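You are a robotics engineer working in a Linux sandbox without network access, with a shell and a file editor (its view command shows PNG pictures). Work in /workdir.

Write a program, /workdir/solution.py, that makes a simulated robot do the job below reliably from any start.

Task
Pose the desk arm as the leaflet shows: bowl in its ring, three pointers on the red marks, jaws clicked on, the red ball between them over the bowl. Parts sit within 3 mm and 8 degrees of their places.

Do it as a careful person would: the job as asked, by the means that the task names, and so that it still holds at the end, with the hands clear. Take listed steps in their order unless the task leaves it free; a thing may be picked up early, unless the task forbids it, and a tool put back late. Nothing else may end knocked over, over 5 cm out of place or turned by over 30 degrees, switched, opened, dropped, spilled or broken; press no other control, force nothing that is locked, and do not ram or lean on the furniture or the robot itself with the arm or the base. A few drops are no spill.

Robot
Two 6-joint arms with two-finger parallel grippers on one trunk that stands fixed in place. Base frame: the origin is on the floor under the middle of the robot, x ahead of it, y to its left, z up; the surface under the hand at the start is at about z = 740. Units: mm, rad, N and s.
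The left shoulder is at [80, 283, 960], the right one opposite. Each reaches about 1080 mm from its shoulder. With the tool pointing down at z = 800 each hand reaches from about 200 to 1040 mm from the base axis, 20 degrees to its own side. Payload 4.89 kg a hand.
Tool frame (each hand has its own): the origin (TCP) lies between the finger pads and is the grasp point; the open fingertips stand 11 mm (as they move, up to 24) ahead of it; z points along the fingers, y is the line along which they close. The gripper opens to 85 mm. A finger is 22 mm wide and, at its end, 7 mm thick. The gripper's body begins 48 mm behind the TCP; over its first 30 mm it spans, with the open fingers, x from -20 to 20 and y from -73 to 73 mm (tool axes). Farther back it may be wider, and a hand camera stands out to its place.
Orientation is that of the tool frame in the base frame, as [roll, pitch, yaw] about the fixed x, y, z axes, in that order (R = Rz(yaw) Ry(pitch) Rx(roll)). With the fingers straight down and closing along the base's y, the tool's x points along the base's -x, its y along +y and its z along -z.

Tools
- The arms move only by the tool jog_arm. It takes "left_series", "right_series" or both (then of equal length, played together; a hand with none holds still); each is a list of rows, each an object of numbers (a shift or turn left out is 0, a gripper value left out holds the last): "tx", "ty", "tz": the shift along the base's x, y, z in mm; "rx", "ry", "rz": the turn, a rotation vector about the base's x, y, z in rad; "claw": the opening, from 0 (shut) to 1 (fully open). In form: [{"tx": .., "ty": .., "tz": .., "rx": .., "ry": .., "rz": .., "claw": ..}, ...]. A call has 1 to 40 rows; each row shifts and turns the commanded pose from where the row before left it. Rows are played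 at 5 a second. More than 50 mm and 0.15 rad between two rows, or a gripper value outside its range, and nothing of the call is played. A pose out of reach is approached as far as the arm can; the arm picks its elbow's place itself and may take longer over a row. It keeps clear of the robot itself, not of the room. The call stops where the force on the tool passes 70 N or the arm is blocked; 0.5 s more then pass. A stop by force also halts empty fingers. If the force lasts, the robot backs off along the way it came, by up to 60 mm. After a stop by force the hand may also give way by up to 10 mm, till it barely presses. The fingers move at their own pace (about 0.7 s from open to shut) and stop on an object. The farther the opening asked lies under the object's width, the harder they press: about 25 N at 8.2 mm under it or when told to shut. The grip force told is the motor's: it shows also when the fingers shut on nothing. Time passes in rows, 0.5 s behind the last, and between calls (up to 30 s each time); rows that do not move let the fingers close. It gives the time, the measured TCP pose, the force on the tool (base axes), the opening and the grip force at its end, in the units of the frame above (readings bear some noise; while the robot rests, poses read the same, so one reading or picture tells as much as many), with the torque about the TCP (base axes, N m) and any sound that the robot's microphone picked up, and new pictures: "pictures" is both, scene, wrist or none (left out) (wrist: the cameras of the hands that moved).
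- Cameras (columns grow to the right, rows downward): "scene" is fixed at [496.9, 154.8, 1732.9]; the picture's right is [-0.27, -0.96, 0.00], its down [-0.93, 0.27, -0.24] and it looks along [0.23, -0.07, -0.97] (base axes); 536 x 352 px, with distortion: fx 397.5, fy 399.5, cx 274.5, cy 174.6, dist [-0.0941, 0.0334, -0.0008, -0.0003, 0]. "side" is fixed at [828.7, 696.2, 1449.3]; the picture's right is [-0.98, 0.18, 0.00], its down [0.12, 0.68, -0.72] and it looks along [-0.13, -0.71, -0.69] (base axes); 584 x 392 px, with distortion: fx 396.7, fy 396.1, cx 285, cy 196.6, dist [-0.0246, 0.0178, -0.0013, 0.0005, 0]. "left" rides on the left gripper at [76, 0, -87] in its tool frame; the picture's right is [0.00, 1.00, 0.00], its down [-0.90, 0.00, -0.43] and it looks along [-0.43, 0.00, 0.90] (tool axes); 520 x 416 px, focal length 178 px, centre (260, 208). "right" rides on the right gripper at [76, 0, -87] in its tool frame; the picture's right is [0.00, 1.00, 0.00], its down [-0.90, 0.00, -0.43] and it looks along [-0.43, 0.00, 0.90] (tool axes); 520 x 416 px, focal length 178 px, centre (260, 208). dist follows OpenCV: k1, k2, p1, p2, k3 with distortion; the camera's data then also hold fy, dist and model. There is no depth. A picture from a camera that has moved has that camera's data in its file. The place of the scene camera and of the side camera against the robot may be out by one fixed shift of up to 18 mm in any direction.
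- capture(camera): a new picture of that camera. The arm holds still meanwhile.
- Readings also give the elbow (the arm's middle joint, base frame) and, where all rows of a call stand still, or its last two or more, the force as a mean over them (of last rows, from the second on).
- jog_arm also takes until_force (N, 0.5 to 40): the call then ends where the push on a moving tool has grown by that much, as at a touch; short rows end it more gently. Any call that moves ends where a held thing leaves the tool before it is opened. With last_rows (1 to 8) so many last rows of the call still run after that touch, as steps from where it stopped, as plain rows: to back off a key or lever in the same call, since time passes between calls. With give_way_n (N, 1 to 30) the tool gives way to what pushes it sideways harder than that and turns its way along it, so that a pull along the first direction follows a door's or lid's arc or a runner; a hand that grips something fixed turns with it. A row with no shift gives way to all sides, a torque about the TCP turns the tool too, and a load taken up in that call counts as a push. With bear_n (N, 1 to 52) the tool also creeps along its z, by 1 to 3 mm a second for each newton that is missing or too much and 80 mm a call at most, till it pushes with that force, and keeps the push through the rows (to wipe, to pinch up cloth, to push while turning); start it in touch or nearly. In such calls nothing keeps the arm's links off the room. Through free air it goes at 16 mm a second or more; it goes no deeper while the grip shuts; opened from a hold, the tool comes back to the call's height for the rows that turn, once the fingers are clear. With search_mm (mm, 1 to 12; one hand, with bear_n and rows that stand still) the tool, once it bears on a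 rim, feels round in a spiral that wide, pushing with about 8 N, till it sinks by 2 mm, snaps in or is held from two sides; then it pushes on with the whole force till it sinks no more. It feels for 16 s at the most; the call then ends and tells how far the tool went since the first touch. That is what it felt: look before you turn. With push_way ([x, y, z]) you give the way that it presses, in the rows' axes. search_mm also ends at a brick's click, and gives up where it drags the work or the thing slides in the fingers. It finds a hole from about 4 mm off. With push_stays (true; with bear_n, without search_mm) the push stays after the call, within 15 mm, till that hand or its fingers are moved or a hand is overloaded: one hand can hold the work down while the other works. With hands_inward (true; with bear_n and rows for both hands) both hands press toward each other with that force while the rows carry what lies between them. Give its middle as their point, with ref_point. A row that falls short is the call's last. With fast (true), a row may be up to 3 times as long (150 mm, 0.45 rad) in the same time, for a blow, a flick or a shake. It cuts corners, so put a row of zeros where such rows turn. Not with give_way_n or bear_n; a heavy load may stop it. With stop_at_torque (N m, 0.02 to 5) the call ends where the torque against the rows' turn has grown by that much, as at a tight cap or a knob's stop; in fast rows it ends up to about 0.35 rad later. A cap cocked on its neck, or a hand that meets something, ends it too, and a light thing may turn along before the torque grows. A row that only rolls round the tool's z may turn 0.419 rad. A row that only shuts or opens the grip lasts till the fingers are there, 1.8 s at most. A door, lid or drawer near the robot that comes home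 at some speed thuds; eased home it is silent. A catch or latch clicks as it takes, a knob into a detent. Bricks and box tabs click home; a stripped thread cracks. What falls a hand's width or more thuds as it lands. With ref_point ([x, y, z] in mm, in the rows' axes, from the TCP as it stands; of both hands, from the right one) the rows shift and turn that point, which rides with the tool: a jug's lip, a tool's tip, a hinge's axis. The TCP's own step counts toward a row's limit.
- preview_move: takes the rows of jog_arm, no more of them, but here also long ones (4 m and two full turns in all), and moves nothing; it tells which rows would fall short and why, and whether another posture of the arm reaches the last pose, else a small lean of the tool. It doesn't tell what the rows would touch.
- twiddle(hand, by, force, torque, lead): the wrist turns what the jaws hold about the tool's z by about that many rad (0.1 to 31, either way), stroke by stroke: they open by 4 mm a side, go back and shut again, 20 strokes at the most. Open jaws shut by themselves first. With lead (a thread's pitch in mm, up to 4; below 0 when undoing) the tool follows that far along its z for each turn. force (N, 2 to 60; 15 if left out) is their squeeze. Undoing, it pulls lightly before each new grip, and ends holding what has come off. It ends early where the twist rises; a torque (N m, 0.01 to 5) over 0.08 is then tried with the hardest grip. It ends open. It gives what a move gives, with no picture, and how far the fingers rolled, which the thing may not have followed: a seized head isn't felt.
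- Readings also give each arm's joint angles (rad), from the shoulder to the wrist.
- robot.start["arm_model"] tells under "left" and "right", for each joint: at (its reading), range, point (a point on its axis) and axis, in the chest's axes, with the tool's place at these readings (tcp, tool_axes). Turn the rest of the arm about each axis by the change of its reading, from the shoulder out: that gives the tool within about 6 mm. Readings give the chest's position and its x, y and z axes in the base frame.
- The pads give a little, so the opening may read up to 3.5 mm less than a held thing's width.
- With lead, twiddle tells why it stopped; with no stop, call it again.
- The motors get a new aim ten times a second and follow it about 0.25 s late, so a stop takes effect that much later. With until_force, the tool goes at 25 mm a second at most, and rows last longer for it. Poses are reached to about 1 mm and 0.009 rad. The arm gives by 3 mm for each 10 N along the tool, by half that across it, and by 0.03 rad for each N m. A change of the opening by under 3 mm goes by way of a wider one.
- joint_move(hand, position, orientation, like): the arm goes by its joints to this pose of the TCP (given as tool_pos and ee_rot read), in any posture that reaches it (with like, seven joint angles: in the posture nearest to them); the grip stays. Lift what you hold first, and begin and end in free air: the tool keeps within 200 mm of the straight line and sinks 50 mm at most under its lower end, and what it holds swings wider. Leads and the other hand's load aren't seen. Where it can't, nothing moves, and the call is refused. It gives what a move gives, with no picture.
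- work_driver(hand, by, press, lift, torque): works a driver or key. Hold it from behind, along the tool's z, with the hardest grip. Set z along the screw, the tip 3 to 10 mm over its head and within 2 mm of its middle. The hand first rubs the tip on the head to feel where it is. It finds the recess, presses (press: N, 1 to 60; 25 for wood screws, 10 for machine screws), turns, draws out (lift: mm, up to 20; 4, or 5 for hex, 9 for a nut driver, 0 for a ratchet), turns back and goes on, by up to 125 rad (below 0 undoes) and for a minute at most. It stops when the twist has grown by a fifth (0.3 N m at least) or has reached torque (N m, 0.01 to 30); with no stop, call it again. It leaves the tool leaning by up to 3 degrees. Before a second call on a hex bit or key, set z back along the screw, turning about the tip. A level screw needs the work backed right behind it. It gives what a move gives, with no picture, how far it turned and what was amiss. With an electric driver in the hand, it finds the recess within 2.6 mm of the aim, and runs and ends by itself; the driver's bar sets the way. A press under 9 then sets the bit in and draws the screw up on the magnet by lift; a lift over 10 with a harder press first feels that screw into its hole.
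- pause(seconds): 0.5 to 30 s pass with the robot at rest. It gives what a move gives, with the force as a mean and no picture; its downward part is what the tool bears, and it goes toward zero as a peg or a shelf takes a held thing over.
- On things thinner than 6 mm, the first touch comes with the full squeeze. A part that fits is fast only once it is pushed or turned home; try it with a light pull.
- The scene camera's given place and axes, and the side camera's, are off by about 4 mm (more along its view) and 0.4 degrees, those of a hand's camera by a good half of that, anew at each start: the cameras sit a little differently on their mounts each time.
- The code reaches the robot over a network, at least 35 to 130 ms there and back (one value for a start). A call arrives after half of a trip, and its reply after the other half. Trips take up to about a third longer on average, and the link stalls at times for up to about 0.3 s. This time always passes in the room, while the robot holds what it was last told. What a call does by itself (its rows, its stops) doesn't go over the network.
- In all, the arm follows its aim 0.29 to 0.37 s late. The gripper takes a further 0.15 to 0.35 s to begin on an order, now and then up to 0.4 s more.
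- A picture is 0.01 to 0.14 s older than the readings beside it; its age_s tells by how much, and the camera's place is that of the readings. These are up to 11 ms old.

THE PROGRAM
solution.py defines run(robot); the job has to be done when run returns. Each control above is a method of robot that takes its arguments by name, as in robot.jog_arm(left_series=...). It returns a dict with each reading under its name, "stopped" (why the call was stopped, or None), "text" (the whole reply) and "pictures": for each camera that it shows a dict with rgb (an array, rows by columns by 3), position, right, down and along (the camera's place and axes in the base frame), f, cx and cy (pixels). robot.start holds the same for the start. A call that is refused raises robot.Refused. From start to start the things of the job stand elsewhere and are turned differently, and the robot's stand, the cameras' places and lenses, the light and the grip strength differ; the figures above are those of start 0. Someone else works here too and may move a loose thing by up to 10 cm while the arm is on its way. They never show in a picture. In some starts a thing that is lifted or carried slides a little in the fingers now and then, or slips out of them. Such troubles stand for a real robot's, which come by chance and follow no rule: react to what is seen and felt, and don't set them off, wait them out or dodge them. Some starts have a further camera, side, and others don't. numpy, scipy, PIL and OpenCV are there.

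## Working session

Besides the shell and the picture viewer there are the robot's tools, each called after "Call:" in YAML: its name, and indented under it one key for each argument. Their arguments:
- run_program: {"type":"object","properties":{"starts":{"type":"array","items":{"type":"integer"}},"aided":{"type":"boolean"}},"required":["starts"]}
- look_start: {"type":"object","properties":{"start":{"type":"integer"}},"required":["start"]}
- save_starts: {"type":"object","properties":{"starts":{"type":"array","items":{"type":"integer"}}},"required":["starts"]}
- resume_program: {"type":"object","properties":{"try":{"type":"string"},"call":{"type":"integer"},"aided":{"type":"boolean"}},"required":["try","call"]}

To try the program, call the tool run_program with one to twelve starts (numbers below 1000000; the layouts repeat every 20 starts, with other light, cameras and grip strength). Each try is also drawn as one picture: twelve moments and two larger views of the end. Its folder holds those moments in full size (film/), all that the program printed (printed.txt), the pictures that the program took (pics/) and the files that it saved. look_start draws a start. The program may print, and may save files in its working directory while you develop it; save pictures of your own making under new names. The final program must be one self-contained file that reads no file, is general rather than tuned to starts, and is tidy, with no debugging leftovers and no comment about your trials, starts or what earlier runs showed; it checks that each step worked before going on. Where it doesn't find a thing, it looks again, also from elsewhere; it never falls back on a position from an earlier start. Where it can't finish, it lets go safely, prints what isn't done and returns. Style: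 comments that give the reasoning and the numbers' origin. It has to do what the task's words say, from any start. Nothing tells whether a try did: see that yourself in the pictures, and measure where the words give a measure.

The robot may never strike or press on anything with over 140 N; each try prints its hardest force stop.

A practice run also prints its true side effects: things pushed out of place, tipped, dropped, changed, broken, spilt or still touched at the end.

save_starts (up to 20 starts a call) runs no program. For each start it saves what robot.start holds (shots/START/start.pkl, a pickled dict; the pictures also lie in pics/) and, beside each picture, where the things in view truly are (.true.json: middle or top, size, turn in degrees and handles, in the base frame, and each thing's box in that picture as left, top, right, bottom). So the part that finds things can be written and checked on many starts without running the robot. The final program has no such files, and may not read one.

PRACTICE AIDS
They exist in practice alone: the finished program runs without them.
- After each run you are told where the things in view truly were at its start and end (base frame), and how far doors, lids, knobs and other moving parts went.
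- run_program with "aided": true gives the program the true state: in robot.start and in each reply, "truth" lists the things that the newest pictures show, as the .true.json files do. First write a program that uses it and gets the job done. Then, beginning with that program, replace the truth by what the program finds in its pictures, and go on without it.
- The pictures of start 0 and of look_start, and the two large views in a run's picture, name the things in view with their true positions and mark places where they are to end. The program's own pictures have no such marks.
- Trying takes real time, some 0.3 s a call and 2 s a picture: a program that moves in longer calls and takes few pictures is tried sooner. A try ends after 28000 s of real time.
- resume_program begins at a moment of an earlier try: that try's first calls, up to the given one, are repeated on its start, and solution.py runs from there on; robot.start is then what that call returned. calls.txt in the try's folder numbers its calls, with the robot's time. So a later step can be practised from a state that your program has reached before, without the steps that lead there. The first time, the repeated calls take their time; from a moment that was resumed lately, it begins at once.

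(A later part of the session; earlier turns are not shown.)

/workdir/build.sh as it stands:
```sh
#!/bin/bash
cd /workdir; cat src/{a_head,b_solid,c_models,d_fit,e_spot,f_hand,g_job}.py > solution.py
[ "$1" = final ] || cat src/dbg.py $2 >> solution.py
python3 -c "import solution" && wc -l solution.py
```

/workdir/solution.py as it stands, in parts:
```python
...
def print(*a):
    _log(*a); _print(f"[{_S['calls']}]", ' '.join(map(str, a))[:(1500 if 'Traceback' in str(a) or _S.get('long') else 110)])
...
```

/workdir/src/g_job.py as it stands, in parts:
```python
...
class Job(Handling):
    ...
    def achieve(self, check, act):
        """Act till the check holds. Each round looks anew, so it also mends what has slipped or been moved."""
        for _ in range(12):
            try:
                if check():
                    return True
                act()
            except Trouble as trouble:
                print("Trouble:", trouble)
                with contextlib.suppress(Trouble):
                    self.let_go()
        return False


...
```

```bash
cd /workdir && cat src/d_fit.py src/e_spot.py
```

```text
# ---------------------------------------------------------------- pictures and model fits

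# A right fit finds 0.8 to 1 of its edge points, a wrong one mostly under 0.6.
GOOD_FIT, SURE_FIT = 0.68, 0.85
# How many pixels the rounds of a fit search, for a close guess and for a rough one.
NARROW, WIDE = (3, 2, 2), (12, 8, 6, 4, 3, 2, 2)
SHARE = itemgetter(1)          # of a fit's result


class View:
    """One picture of a hand camera, with the hand's state at that moment."""

    def __init__(self, picture, tool, opening, mount):
        self.rgb = cv2.GaussianBlur(picture["rgb"].astype(np.float32), (0, 0), 0.6)
        self.focal = picture["f"]
        # The given centre counts from the picture's corner, array indices from a pixel's middle.
        self.centre = np.array([picture["cx"], picture["cy"]]) - 0.5
        self.given = np.eye(4)
        self.given[:3] = np.column_stack([picture[k] for k in ("right", "down", "along", "position")])
        self.tool, self.gripper, self.mount = tool, gripper(round(opening, 1)), mount

    @property
    def camera(self):
        """The given camera pose with the hand's calibration applied."""
        return self.given @ nudge(self.mount)

    def project(self, points, camera=None):
        local = apply(inverse(self.camera if camera is None else camera), points)
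        return self.centre + self.focal * local[..., :2] / np.maximum(local[..., 2:], 1e-3)

    def inside(self, pixels, margin=4):
        return ((pixels > margin) & (pixels < np.array(self.rgb.shape[1::-1]) - margin)).all(-1)

    def colours(self, pixels):
        return cv2.remap(self.rgb, pixels.astype(np.float32), None, cv2.INTER_CUBIC,
                         borderMode=cv2.BORDER_REPLICATE)


class Edges:
    """Points on the edges that a scene should show in a view, and where the picture has them.

    A scene is a list of (solids, pose). Only the first `fitted` entries give points; the rest, and
    the gripper, just hide them.
    """

    def __init__(self, view, camera, scene, fitted, reach):
        self.view = view
        pieces = [(k, solid, pose) for k, (solids, pose) in enumerate(scene + [(view.gripper, view.tool)])
                  for solid in solids]
        rows = [self.sample(view, camera, n, *piece) for n, piece in enumerate(pieces) if piece[0] < fitted]
        piece, self.part, self.local, world, self.normal = map(np.concatenate, zip(*rows))
        pixels = view.project(world, camera)
        keep = np.flatnonzero(view.inside(pixels))
        for n, (_, solid, pose) in enumerate(pieces):
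            back = inverse(pose)
            keep = keep[(piece[keep] == n) | ~solid.hides(apply(back, camera[:3, 3]), apply(back, world[keep]))]
        keep = keep[~self.crowded(pixels[keep], self.normal[keep], max(3.2, reach))]
        self.part, self.local, self.normal = self.part[keep], self.local[keep], self.normal[keep]
        self.offset, self.weight = self.search(pixels[keep], reach)
        self.found = pixels[keep] + self.offset[:, None] * self.normal

    @staticmethod
    def sample(view, camera, number, part, solid, pose):
        """Points about 2.5 pixels apart along a piece's edges, with the edges' normals in the picture."""
        ends = solid.seen_edges(apply(inverse(pose), camera[:3, 3]))
        ends = ends[apply(inverse(camera) @ pose, ends)[..., 2].min(1) > 15]
        run = np.diff(view.project(apply(pose, ends), camera), axis=1)[:, 0]
        length = np.linalg.norm(run, axis=1) + 1e-9
        counts = np.minimum(length / 2.5 + 0.7, 150).astype(int)
        edge = np.repeat(np.arange(len(ends)), counts)
        share = (np.arange(len(edge)) - np.repeat(np.cumsum(counts) - counts, counts) + 0.5) / counts[edge]
        local = ends[edge, 0] + share[:, None] * (ends[edge, 1] - ends[edge, 0])
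        normal = (run[:, ::-1] * [1, -1] / length[:, None])[edge]
        return np.full(len(edge), number), np.full(len(edge), part), local, apply(pose, local), normal

    @staticmethod
    def crowded(pixels, normal, radius):
        """Parallel edges within the search's reach get mixed up, and under 3 pixels apart they merge."""
        crowd = np.zeros(len(pixels), bool)
        i, j = cKDTree(pixels).query_pairs(radius, output_type="ndarray").T
        apart = np.abs(((pixels[i] - pixels[j]) * normal[i]).sum(1))
        near = (np.abs((normal[i] * normal[j]).sum(1)) > 0.9) & (apart > 0.8)
        crowd[i[near]] = crowd[j[near]] = True
        return crowd

    def search(self, pixels, reach):
        """The offset of the best colour step along each normal, and a weight for its contrast."""
        if not len(pixels):
            return np.zeros(0), np.zeros(0)
        steps = np.arange(-reach - 1, reach + 1.1, 0.5)
        line = pixels[:, None] + steps[:, None] * self.normal[:, None]
        along = self.normal[:, None, ::-1] * [1, -1]
        colours = sum(self.view.colours(line + k * along) for k in (-1, 0, 1)) / 3
        slope = np.linalg.norm(colours[:, 2:] - colours[:, :-2], axis=2)
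        before, here, after = slope[:, :-2], slope[:, 1:-1], slope[:, 2:]
        peaks = np.where((here >= before) & (here > after), here, 0)
        best = np.argmax(np.sqrt(peaks) * np.exp(-(steps[2:-2] / reach) ** 2), axis=1)
        before, here, after, peak = (a[np.arange(len(best)), best] for a in (before, here, after, peaks))
        fine = 0.25 * (after - before) / np.maximum(2 * here - before - after, 1e-6)
        # Grain and soft shadows give steps of up to 4 grey levels a pixel; from 16 on an edge is clear.
        return steps[2:-2][best] + fine.clip(-0.25, 0.25), ((peak - 4) / 12).clip(0, 1)

    def misses(self, camera, scene):
        """How far, in pixels, the scene's edges lie from those found."""
        poses = np.array([pose for _, pose in scene])[self.part]
        world = np.einsum("nij,nj->ni", poses[:, :3, :3], self.local) + poses[:, :3, 3]
        return ((self.view.project(world, camera) - self.found) * self.normal).sum(1)


def fit(views, scene, guess, spread, hiding=(), reaches=(6, 4, 2.5, 2, 2), camera=None):
    """Adjust the numbers `guess` till the edges of scene(numbers) lie on those in the views.

    spread is how far each number may plausibly be off, reaches how many pixels each round searches.
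    With camera(view, numbers), the numbers may also move the cameras. Returns the numbers and the
    share of the model's edge points that found an edge within a pixel.
    """
    guess, spread, hiding = np.array(guess, float), np.array(spread, float), list(hiding)
    camera = camera or (lambda view, numbers: view.camera)

    def look(numbers, reach):
        parts = scene(numbers)
        return [Edges(view, camera(view, numbers), parts + hiding, len(parts), reach) for view in views]

    def misses(numbers):
        parts = scene(numbers)
        return np.concatenate([e.misses(camera(e.view, numbers), parts) for e in edges])

    numbers = guess.copy()
    for reach in reaches:
        edges = look(numbers, reach)
        contrast = np.concatenate([e.weight for e in edges])
        miss = misses(numbers)
        slopes = np.column_stack([(misses(numbers + d) - miss) / 0.01 for d in 0.01 * np.eye(len(guess))])
        # Weighted least squares, in which points far from the consensus count less and less.
        step = np.zeros(len(guess))
        for scale in (reach / 2, reach / 3, reach / 4, reach / 4):
            weight = contrast / (1 + ((miss + slopes @ step) / scale) ** 2) ** 2
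            normal = slopes.T @ (weight[:, None] * slopes) + np.diag(spread ** -2)
            step = -np.linalg.solve(normal, slopes.T @ (weight * miss) + (numbers - guess) / spread ** 2)
        numbers += step
    hits = np.concatenate([(np.abs(e.offset) < 1) & (e.weight > 0.15) for e in look(numbers, 2)])
    return numbers, hits.sum() / max(len(hits), 20)


def best_fit(fits):
    """The best of a lazy series of results with their shares; a sure one ends the series."""
    best = None, 0
    for result, share in fits:
        if share > best[1]:
            best = result, share
        if share > SURE_FIT:
            break
    return best


# ---------------------------------------------------------------- finding things by colour and shape

def paleness(rgb):
    """High on white and on the warm grey plate; as low on black and on strong colours as on the bluish
    table. A camera's colour cast only adds a constant to it."""
    pale = np.log(rgb[..., 0] + 10) - 0.75 * np.log(rgb[..., 2] + 10)
    return np.where(rgb.min(-1) > 0.55 * rgb.max(-1), pale, np.percentile(pale, 35))


def tint(hue, width):
    """A measure that is high where a picture has a strong colour of about this hue."""
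    def likeness(rgb):
        hsv = cv2.cvtColor(rgb, cv2.COLOR_RGB2HSV)
        return hsv[..., 1] ** 2 * np.exp(-(wrap(hsv[..., 0] - hue) / width) ** 2) * (hsv[..., 2] > 35)
    return likeness


class Thing:
    """A part to be found.

    shades: how high `measure` is on each of its solids, where the table has 0. height: the level of
    what is seen from above. rests: how it may lie on a surface. pitch: mm to a pixel of the search.
    turns: 1 for each of its axes about which a turn shows. shell: its solids as an obstacle.
    """

    def __init__(self, name, solids, measure, shades, height, rests=(np.eye(4),), yaw_step=360, pitch=1.5,
                 turns=(1, 1, 1), shell=None):
        self.name, self.solids, self.measure, self.shades = name, solids, measure, shades
        self.height, self.rests, self.yaw_step, self.pitch = height, rests, yaw_step, pitch
        self.freedom, self.shell = np.r_[1, 1, 1, turns].clip(1e-3), shell or solids
        self.pose = None
        self.missed = []           # the grips that have failed since it was last picked up

    def stencil(self, pose):
        """The thing from above, and a mask for the band along its edges; both centred on the origin."""
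        corners = [apply(pose, solid.corners) for solid in self.solids]
        half = int(max(np.abs(c[:, :2]).max() for c in corners) / self.pitch) + 6
        shape = np.zeros((2 * half + 1, 2 * half + 1), np.float32)
        for points, shade in sorted(zip(corners, self.shades), key=lambda pair: pair[0][:, 2].max()):
            outline = cv2.convexHull(np.int32(16 * (points[:, :2] / self.pitch + half)))
            cv2.fillConvexPoly(shape, outline, shade, shift=4)
        mask = np.float32(cv2.morphologyEx(shape, cv2.MORPH_GRADIENT, np.ones((9, 9))) > 0)
        shape = cv2.GaussianBlur(shape, (0, 0), 0.8)
        shape = mask * (shape - np.average(shape, weights=mask))
        return shape / np.sqrt((shape ** 2).sum() * mask.sum()), mask / mask.sum()

    def spot(self, view, centre, radius, rest):
        """Likely poses within a square on the table, best first, by correlation with its stencil."""
        steps = np.arange(-radius, radius, self.pitch)
        xs, ys = np.meshgrid(centre[0] + steps, centre[1] + steps)
        pixels = view.project(np.dstack([xs, ys, np.full_like(xs, TABLE + self.height)]))
        seen = view.inside(pixels, 0)
        top = self.measure(view.colours(pixels).clip(0, 255))
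        top = np.where(seen, top, np.percentile(top, 35)).astype(np.float32)
        poses = [turn(Z, yaw) @ rest for yaw in range(0, 360, self.yaw_step)]
        best, which = np.zeros(top.shape), np.zeros(top.shape, int)
        for n, (shape, mask) in enumerate(map(self.stencil, poses)):
            variance = cv2.filter2D(top ** 2, -1, mask) - cv2.filter2D(top, -1, mask) ** 2
            # The added 0.05 keeps faint shadows on the bare table from scoring.
            score = seen * cv2.filter2D(top, -1, shape) / np.sqrt(variance + 0.05 ** 2)
            which[score > best] = n
            best = np.maximum(best, score)
        peaks = np.argwhere((best > 0.4) & (best == cv2.dilate(best, np.ones((25, 25)))))
        peaks = peaks[np.argsort(-best[tuple(peaks.T)])]
        return [shift(xs[r, c], ys[r, c], TABLE) @ poses[which[r, c]] for r, c in peaks]
```

```bash
cd /workdir && python3 - <<'E'
p='src/g_job.py'
s=open(p).read()
old='''        """Act till the check holds. Each round looks anew, so it also mends what has slipped or been moved."""
        for _ in range(12):
'''
new='''        """Act till the check holds. Each round looks anew, so it also mends what has slipped or been moved.
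        Fetching a fallen part from under the desk arm takes six rounds; that leaves room for a second fall."""
        for _ in range(16):
'''
assert old in s
open(p,'w').write(s.replace(old,new))
E
./build.sh final && awk 'length>120' solution.py | wc -l; python3 -m pyflakes solution.py 2>&1 | head; grep -n "print(" solution.py; grep -nE "open\(|pickle|json|truth|imwrite|start [0-9]|trial|run [0-9]" solution.py; python3 - <<'E'
import ast,re,collections
s=open('/workdir/solution.py').read()
t=ast.parse(s)
defs=set()
for n in ast.walk(t):
    if isinstance(n,(ast.FunctionDef,ast.ClassDef)): defs.add(n.name)
for n in t.body:
    if isinstance(n,ast.Assign):
        for x in ast.walk(n.targets[0]):
            if isinstance(x,ast.Name): defs.add(x.id)
    if isinstance(n,(ast.Import,ast.ImportFrom)):
        for a in n.names: defs.add(a.asname or a.name)
for d in sorted(defs):
    if len(re.findall(r'\b'+re.escape(d)+r'\b',s))<2: print('unused',d)
E
cp solution.py old/final_2.py; cp -r src old/src_018
```

```text
1395 solution.py
0
python3.13: No module named pyflakes
1378:                print("Trouble:", trouble)
1391:        print("Not done:", name)
1395:        print("Not done: draw the hand away;", trouble)
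```

```bash
cd /workdir && sed -i 's/takes six rounds; that leaves room for a second fall/takes about six rounds; there is room for two such falls/' src/g_job.py && ./build.sh final && awk 'length>120' solution.py | wc -l && cp solution.py old/final_2.py && cp src/g_job.py old/src_018/ && cat sm.sh lg.sh
```

```text
1395 solution.py
0
#!/bin/bash
# one line per run: troubles and unusual events
for d in "$@"; do echo "$d $(tail -1 $d/log.txt | cut -d' ' -f1,2) oor=$(grep -c 'out of reach' $d/log.txt) pose=$(grep -c 'STATE pose_arm' $d/log.txt) aside=$(grep -c set_aside $d/log.txt) $(grep -h 'Trouble\|Not done\|thud' $d/log.txt | cut -c1-110 | head -5 | tr '\n' ';')"; done
#!/bin/bash
grep -v "^\[[0-9]* t[0-9]*\]  *\[" $1/log.txt | grep -vE "fit (examine|check_|read_j)|STATE|\] (bring|put_on|check_hold) " | sed -E 's/\| rel [^|]*\|/|/' | uniq | cut -c1-${2:-170}
```

Call:
run_program:
  starts: [2000,2001,2002,2003,2004,2005,2006,2007,2008,2009]

```text
start 2000: the program ran to its end; ended at 630 s after 378 calls; force stops 0; side effects: none; picture: runs/069_start2000/film.png
truly, at the start (base frame, mm): target bowl middle [839.0, -170.0, 778.0], turned 149.0 degrees; red trial ball middle [865.0, 305.0, 758.0], turned 90.0 degrees; orange jaw middle [722.0, 279.0, 748.0], turned 89.0 degrees; white jaw middle [804.0, 280.0, 748.0], turned 107.0 degrees; arm turntable middle [764.0, -55.0, 794.0], turned to -30.0 degrees (shut -60.0, open 75.0); upper arm link middle [801.0, 9.0, 810.0], turned to -0.0 degrees (shut -5.0, open 100.0); forearm link middle [842.0, 79.0, 809.0], turned to 0.0 degrees (shut -20.0, open 90.0); yellow trial ball middle [865.0, 255.0, 758.0], turned 90.0 degrees; green trial ball middle [865.0, 355.0, 758.0], turned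 90.0 degrees
truly, at the end (base frame, mm): target bowl middle [715.0, 137.0, 786.0], turned 145.0 degrees; red trial ball middle [713.0, 137.0, 890.0], turned 106.0 degrees; orange jaw middle [701.0, 114.0, 882.0], turned 135.0 degrees; white jaw middle [735.0, 122.0, 882.0], turned 135.0 degrees
truly, parts that move: arm turntable turns from -60 (shut) to 75 (open) degrees: -30 at the start, -30.4 to 15.8 on the way, 15.1 at the end; upper arm link turns from -5 (shut) to 100 (open) degrees: -0 at the start, -0.1 to 45.7 on the way, 45.2 at the end; forearm link turns from -20 (shut) to 90 (open) degrees: 0 at the start, -1 to 46.2 on the way, 45.2 at the end

start 2001: the program ran to its end; ended at 818 s after 538 calls; force stops 0; side effects: none; picture: runs/069_start2001/film.png
truly, at the start (base frame, mm): target bowl middle [812.0, -354.0, 778.0], turned 159.0 degrees; red trial ball middle [915.0, 205.0, 758.0], turned 90.0 degrees; orange jaw middle [722.0, 201.0, 748.0], turned 109.0 degrees; white jaw middle [846.0, 198.0, 748.0], turned 137.0 degrees; arm turntable middle [814.0, -155.0, 794.0], turned to -30.0 degrees (shut -60.0, open 75.0); upper arm link middle [851.0, -91.0, 810.0], turned to -0.0 degrees (shut -5.0, open 100.0); green bus lead middle [803.0, 500.0, 743.0]; forearm link middle [892.0, -21.0, 809.0], turned to 0.0 degrees (shut -20.0, open 90.0); green trial ball middle [915.0, 255.0, 758.0], turned 90.0 degrees; green bus plug middle [904.0, 474.0, 747.0], turned -90.0 degrees; yellow trial ball middle [915.0, 155.0, 758.0], turned 90.0 degrees; green bus plug middle [904.0, 526.0, 747.0], turned -90.0 degrees; white bus lead middle [803.0, 630.0, 743.0]
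truly, at the end (base frame, mm): target bowl middle [764.0, 38.0, 786.0], turned 160.0 degrees; red trial ball middle [763.0, 37.0, 889.0], turned 105.0 degrees; orange jaw middle [751.0, 15.0, 881.0], turned 135.0 degrees; white jaw middle [785.0, 23.0, 881.0], turned 136.0 degrees
truly, parts that move: arm turntable turns from -60 (shut) to 75 (open) degrees: -30 at the start, -30.2 to 15.4 on the way, 15.1 at the end; upper arm link turns from -5 (shut) to 100 (open) degrees: -0 at the start, -0.1 to 45.5 on the way, 44.9 at the end; forearm link turns from -20 (shut) to 90 (open) degrees: 0 at the start, -2.1 to 45.8 on the way, 45.1 at the end

start 2002: the program ran to its end; ended at 664 s after 414 calls; force stops 0; side effects: none; picture: runs/069_start2002/film.png
truly, at the start (base frame, mm): target bowl middle [745.0, -269.0, 778.0], turned 94.0 degrees; red trial ball middle [915.0, 305.0, 758.0], turned 90.0 degrees; orange jaw middle [637.0, 216.0, 748.0], turned 111.0 degrees; white jaw middle [837.0, 308.0, 748.0], turned 104.0 degrees; arm turntable middle [814.0, -54.0, 794.0], turned to -30.0 degrees (shut -60.0, open 75.0); green trial ball middle [915.0, 355.0, 758.0], turned 90.0 degrees; yellow trial ball middle [915.0, 255.0, 758.0], turned 90.0 degrees; upper arm link middle [851.0, 9.0, 810.0], turned to -0.0 degrees (shut -5.0, open 100.0); green bus lead middle [803.0, 601.0, 743.0]; forearm link middle [892.0, 79.0, 809.0], turned to 0.0 degrees (shut -20.0, open 90.0)
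truly, at the end (base frame, mm): target bowl middle [764.0, 138.0, 786.0], turned 91.0 degrees; red trial ball middle [764.0, 137.0, 889.0], turned 105.0 degrees; orange jaw middle [752.0, 115.0, 882.0], turned 135.0 degrees; white jaw middle [786.0, 123.0, 882.0], turned 135.0 degrees
truly, parts that move: arm turntable turns from -60 (shut) to 75 (open) degrees: -30 at the start, -30.4 to 15.7 on the way, 14.9 at the end; upper arm link turns from -5 (shut) to 100 (open) degrees: -0 at the start, -0.1 to 46 on the way, 45.3 at the end; forearm link turns from -20 (shut) to 90 (open) degrees: 0 at the start, -1.9 to 46 on the way, 45.5 at the end

start 2003: the program ran to its end; ended at 693 s after 413 calls; force stops 0; side effects: none; picture: runs/069_start2003/film.png
truly, at the start (base frame, mm): target bowl middle [841.0, -268.0, 778.0], turned 21.0 degrees; red trial ball middle [865.0, 255.0, 758.0], turned 90.0 degrees; orange jaw middle [605.0, 205.0, 748.0], turned 143.0 degrees; white jaw middle [791.0, 236.0, 748.0], turned -108.0 degrees; green trial ball middle [865.0, 305.0, 758.0], turned 90.0 degrees; yellow trial ball middle [865.0, 205.0, 758.0], turned 90.0 degrees; green bus lead middle [753.0, 550.0, 743.0]; green bus plug middle [854.0, 524.0, 747.0], turned -90.0 degrees; arm turntable middle [764.0, -105.0, 794.0], turned to -30.0 degrees (shut -60.0, open 75.0); forearm link middle [842.0, 29.0, 809.0], turned to 0.0 degrees (shut -20.0, open 90.0); green bus plug middle [854.0, 576.0, 747.0], turned -90.0 degrees; upper arm link middle [801.0, -41.0, 810.0], turned to -0.0 degrees (shut -5.0, open 100.0); leaflet middle [1046.0, 212.0, 873.0], turned -86.0 degrees; white bus lead middle [753.0, 680.0, 743.0]; white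 bus plug middle [854.0, 654.0, 747.0], turned -90.0 degrees
truly, at the end (base frame, mm): target bowl middle [713.0, 87.0, 786.0], turned 20.0 degrees; red trial ball middle [714.0, 87.0, 890.0], turned 106.0 degrees; orange jaw middle [702.0, 65.0, 882.0], turned 135.0 degrees; white jaw middle [736.0, 73.0, 882.0], turned 135.0 degrees
truly, parts that move: arm turntable turns from -60 (shut) to 75 (open) degrees: -30 at the start, -30.5 to 15.4 on the way, 14.8 at the end; forearm link turns from -20 (shut) to 90 (open) degrees: 0 at the start, -1.2 to 45.4 on the way, 45.1 at the end; upper arm link turns from -5 (shut) to 100 (open) degrees: -0 at the start, -0 to 46.4 on the way, 45.1 at the end

start 2004: the program ran to its end; ended at 731 s after 436 calls; force stops 0; side effects: none; picture: runs/069_start2004/film.png
truly, at the start (base frame, mm): target bowl middle [687.0, -307.0, 778.0], turned 62.0 degrees; red trial ball middle [815.0, 205.0, 758.0], turned 90.0 degrees; orange jaw middle [634.0, 174.0, 748.0], turned 106.0 degrees; white jaw middle [744.0, 191.0, 748.0], turned 126.0 degrees; arm turntable middle [714.0, -154.0, 794.0], turned to -30.0 degrees (shut -60.0, open 75.0); upper arm link middle [751.0, -91.0, 810.0], turned to -0.0 degrees (shut -5.0, open 100.0); forearm link middle [792.0, -21.0, 809.0], turned to 0.0 degrees (shut -20.0, open 90.0); green trial ball middle [815.0, 255.0, 758.0], turned 90.0 degrees; yellow trial ball middle [815.0, 155.0, 758.0], turned 90.0 degrees; green bus lead middle [703.0, 501.0, 743.0]
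truly, at the end (base frame, mm): target bowl middle [665.0, 38.0, 786.0], turned 64.0 degrees; red trial ball middle [664.0, 37.0, 889.0], turned 105.0 degrees; orange jaw middle [652.0, 15.0, 882.0], turned 135.0 degrees; white jaw middle [685.0, 23.0, 882.0], turned 135.0 degrees
truly, parts that move: arm turntable turns from -60 (shut) to 75 (open) degrees: -30 at the start, -30.8 to 15.5 on the way, 15 at the end; upper arm link turns from -5 (shut) to 100 (open) degrees: -0 at the start, -0 to 46.6 on the way, 45.2 at the end; forearm link turns from -20 (shut) to 90 (open) degrees: 0 at the start, -1.5 to 45.7 on the way, 45.4 at the end

start 2005: the program ran to its end; ended at 662 s after 411 calls; force stops 0; side effects: none; picture: runs/069_start2005/film.png
truly, at the start (base frame, mm): target bowl middle [657.0, -248.0, 778.0], turned 80.0 degrees; red trial ball middle [765.0, 305.0, 758.0], turned 90.0 degrees; orange jaw middle [604.0, 312.0, 748.0], turned 111.0 degrees; white jaw middle [683.0, 260.0, 748.0], turned 122.0 degrees; arm turntable middle [664.0, -55.0, 794.0], turned to -30.0 degrees (shut -60.0, open 75.0); upper arm link middle [701.0, 9.0, 810.0], turned to -0.0 degrees (shut -5.0, open 100.0); green trial ball middle [765.0, 355.0, 758.0], turned 90.0 degrees; forearm link middle [742.0, 79.0, 809.0], turned to 0.0 degrees (shut -20.0, open 90.0); yellow trial ball middle [765.0, 255.0, 758.0], turned 90.0 degrees; green bus lead middle [653.0, 600.0, 743.0]; green bus plug middle [754.0, 574.0, 747.0], turned -90.0 degrees
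truly, at the end (base frame, mm): target bowl middle [613.0, 137.0, 786.0], turned 80.0 degrees; red trial ball middle [613.0, 136.0, 890.0], turned 105.0 degrees; orange jaw middle [601.0, 114.0, 882.0], turned 135.0 degrees; white jaw middle [634.0, 122.0, 882.0], turned 135.0 degrees; green bus lead middle [653.0, 600.0, 743.0]
truly, parts that move: arm turntable turns from -60 (shut) to 75 (open) degrees: -30 at the start, -30.2 to 15.5 on the way, 15.3 at the end; upper arm link turns from -5 (shut) to 100 (open) degrees: -0 at the start, -0 to 45.4 on the way, 45.2 at the end; forearm link turns from -20 (shut) to 90 (open) degrees: 0 at the start, -1.4 to 45.1 on the way, 45.1 at the end

start 2006: the program ran to its end; ended at 689 s after 411 calls; force stops 0; side effects: none; picture: runs/069_start2006/film.png
truly, at the start (base frame, mm): target bowl middle [677.0, -369.0, 778.0], turned 133.0 degrees; red trial ball middle [815.0, 155.0, 758.0], turned 90.0 degrees; orange jaw middle [610.0, 125.0, 748.0], turned 126.0 degrees; white jaw middle [709.0, 144.0, 748.0], turned 115.0 degrees; arm turntable middle [714.0, -205.0, 794.0], turned to -30.0 degrees (shut -60.0, open 75.0); upper arm link middle [751.0, -141.0, 810.0], turned to -0.0 degrees (shut -5.0, open 100.0); forearm link middle [792.0, -71.0, 809.0], turned to 0.0 degrees (shut -20.0, open 90.0); green trial ball middle [815.0, 205.0, 758.0], turned 90.0 degrees; yellow trial ball middle [815.0, 105.0, 758.0], turned 90.0 degrees; leaflet middle [956.0, 104.0, 873.0], turned -87.0 degrees; green bus lead middle [703.0, 450.0, 743.0]; green bus plug middle [804.0, 424.0, 747.0], turned -90.0 degrees; green bus plug middle [804.0, 476.0, 747.0], turned -90.0 degrees
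truly, at the end (base frame, mm): target bowl middle [665.0, -12.0, 786.0], turned 135.0 degrees; red trial ball middle [665.0, -13.0, 889.0], turned 105.0 degrees; orange jaw middle [652.0, -35.0, 881.0], turned 135.0 degrees; white jaw middle [686.0, -27.0, 881.0], turned 134.0 degrees
truly, parts that move: arm turntable turns from -60 (shut) to 75 (open) degrees: -30 at the start, -30.2 to 15.8 on the way, 14.6 at the end; upper arm link turns from -5 (shut) to 100 (open) degrees: -0 at the start, -0.1 to 45.1 on the way, 45 at the end; forearm link turns from -20 (shut) to 90 (open) degrees: 0 at the start, -2.5 to 45.4 on the way, 45.3 at the end

start 2007: the program ran to its end; ended at 690 s after 398 calls; force stops 0; side effects: none; picture: runs/069_start2007/film.png
truly, at the start (base frame, mm): target bowl middle [720.0, -208.0, 778.0], turned 168.0 degrees; red trial ball middle [765.0, 355.0, 758.0], turned 90.0 degrees; orange jaw middle [536.0, 304.0, 748.0], turned 122.0 degrees; white jaw middle [655.0, 357.0, 748.0], turned 112.0 degrees; arm turntable middle [664.0, -5.0, 794.0], turned to -30.0 degrees (shut -60.0, open 75.0); upper arm link middle [701.0, 59.0, 810.0], turned to -0.0 degrees (shut -5.0, open 100.0); green bus lead middle [653.0, 650.0, 743.0]; green bus plug middle [754.0, 624.0, 747.0], turned -90.0 degrees; green trial ball middle [765.0, 405.0, 758.0], turned 90.0 degrees; green bus plug middle [754.0, 676.0, 747.0], turned -90.0 degrees; forearm link middle [742.0, 129.0, 809.0], turned to 0.0 degrees (shut -20.0, open 90.0); white bus lead middle [653.0, 780.0, 743.0]; white bus plug middle [754.0, 754.0, 747.0], turned -90.0 degrees; yellow trial ball middle [765.0, 305.0, 758.0], turned 90.0 degrees
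truly, at the end (base frame, mm): target bowl middle [615.0, 188.0, 786.0], turned 167.0 degrees; red trial ball middle [614.0, 186.0, 890.0], turned 105.0 degrees; orange jaw middle [602.0, 164.0, 882.0], turned 134.0 degrees; white jaw middle [635.0, 172.0, 882.0], turned 135.0 degrees; green bus lead middle [653.0, 650.0, 743.0]
truly, parts that move: arm turntable turns from -60 (shut) to 75 (open) degrees: -30 at the start, -30.2 to 15.4 on the way, 15 at the end; upper arm link turns from -5 (shut) to 100 (open) degrees: -0 at the start, -0 to 46.5 on the way, 45.4 at the end; forearm link turns from -20 (shut) to 90 (open) degrees: 0 at the start, -1 to 45.6 on the way, 45.4 at the end

start 2008: the program ran to its end; ended at 629 s after 401 calls; force stops 0; side effects: none; picture: runs/069_start2008/film.png
truly, at the start (base frame, mm): target bowl middle [948.0, -307.0, 778.0], turned -84.0 degrees; red trial ball middle [915.0, 305.0, 758.0], turned 90.0 degrees; orange jaw middle [696.0, 262.0, 748.0], turned 137.0 degrees; white jaw middle [806.0, 295.0, 748.0], turned 121.0 degrees; arm turntable middle [814.0, -55.0, 794.0], turned to -30.0 degrees (shut -60.0, open 75.0); upper arm link middle [851.0, 9.0, 810.0], turned to -0.0 degrees (shut -5.0, open 100.0)
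truly, at the end (base frame, mm): target bowl middle [764.0, 137.0, 786.0], turned -86.0 degrees; red trial ball middle [764.0, 137.0, 889.0], turned 105.0 degrees; orange jaw middle [752.0, 115.0, 881.0], turned 135.0 degrees; white jaw middle [786.0, 123.0, 881.0], turned 135.0 degrees
truly, parts that move: arm turntable turns from -60 (shut) to 75 (open) degrees: -30 at the start, -30.4 to 15.1 on the way, 14.8 at the end; upper arm link turns from -5 (shut) to 100 (open) degrees: -0 at the start, -0.1 to 45.1 on the way, 44.8 at the end; forearm link turns from -20 (shut) to 90 (open) degrees: 0 at the start, -1.2 to 45.5 on the way, 44.9 at the end

start 2009: the program ran to its end; ended at 661 s after 398 calls; force stops 0; side effects: none; picture: runs/069_start2009/film.png
truly, at the start (base frame, mm): target bowl middle [718.0, -199.0, 778.0], turned -103.0 degrees; red trial ball middle [815.0, 355.0, 758.0], turned 90.0 degrees; orange jaw middle [659.0, 362.0, 748.0], turned 105.0 degrees; white jaw middle [743.0, 327.0, 748.0], turned 108.0 degrees; arm turntable middle [714.0, -5.0, 794.0], turned to -30.0 degrees (shut -60.0, open 75.0); upper arm link middle [751.0, 59.0, 810.0], turned to -0.0 degrees (shut -5.0, open 100.0); forearm link middle [792.0, 129.0, 809.0], turned to 0.0 degrees (shut -20.0, open 90.0); green trial ball middle [815.0, 405.0, 758.0], turned 90.0 degrees; yellow trial ball middle [815.0, 305.0, 758.0], turned 90.0 degrees; green bus lead middle [703.0, 650.0, 743.0]
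truly, at the end (base frame, mm): target bowl middle [664.0, 188.0, 786.0], turned -104.0 degrees; red trial ball middle [664.0, 187.0, 890.0], turned 102.0 degrees; orange jaw middle [651.0, 164.0, 883.0], turned 135.0 degrees; white jaw middle [685.0, 172.0, 883.0], turned 135.0 degrees
truly, parts that move: arm turntable turns from -60 (shut) to 75 (open) degrees: -30 at the start, -30.1 to 15.7 on the way, 15.1 at the end; upper arm link turns from -5 (shut) to 100 (open) degrees: -0 at the start, -0 to 45.9 on the way, 45.3 at the end; forearm link turns from -20 (shut) to 90 (open) degrees: 0 at the start, -1.1 to 45.3 on the way, 45.1 at the end
```

```bash
cd /workdir; for d in runs/069_*; do echo "$d: $(cat $d/printed.txt | tr '\n' ';' | cut -c1-400)"; done; ls runs/069_start2001; grep -il thud runs/069_*/* 2>/dev/null
```

```text
runs/069_start2000: 
runs/069_start2001: 
runs/069_start2002: 
runs/069_start2003: 
runs/069_start2004: 
runs/069_start2005: 
runs/069_start2006: 
runs/069_start2007: 
runs/069_start2008: 
runs/069_start2009: 
calls.txt
film
film.png
pics
printed.txt
solution.py
```

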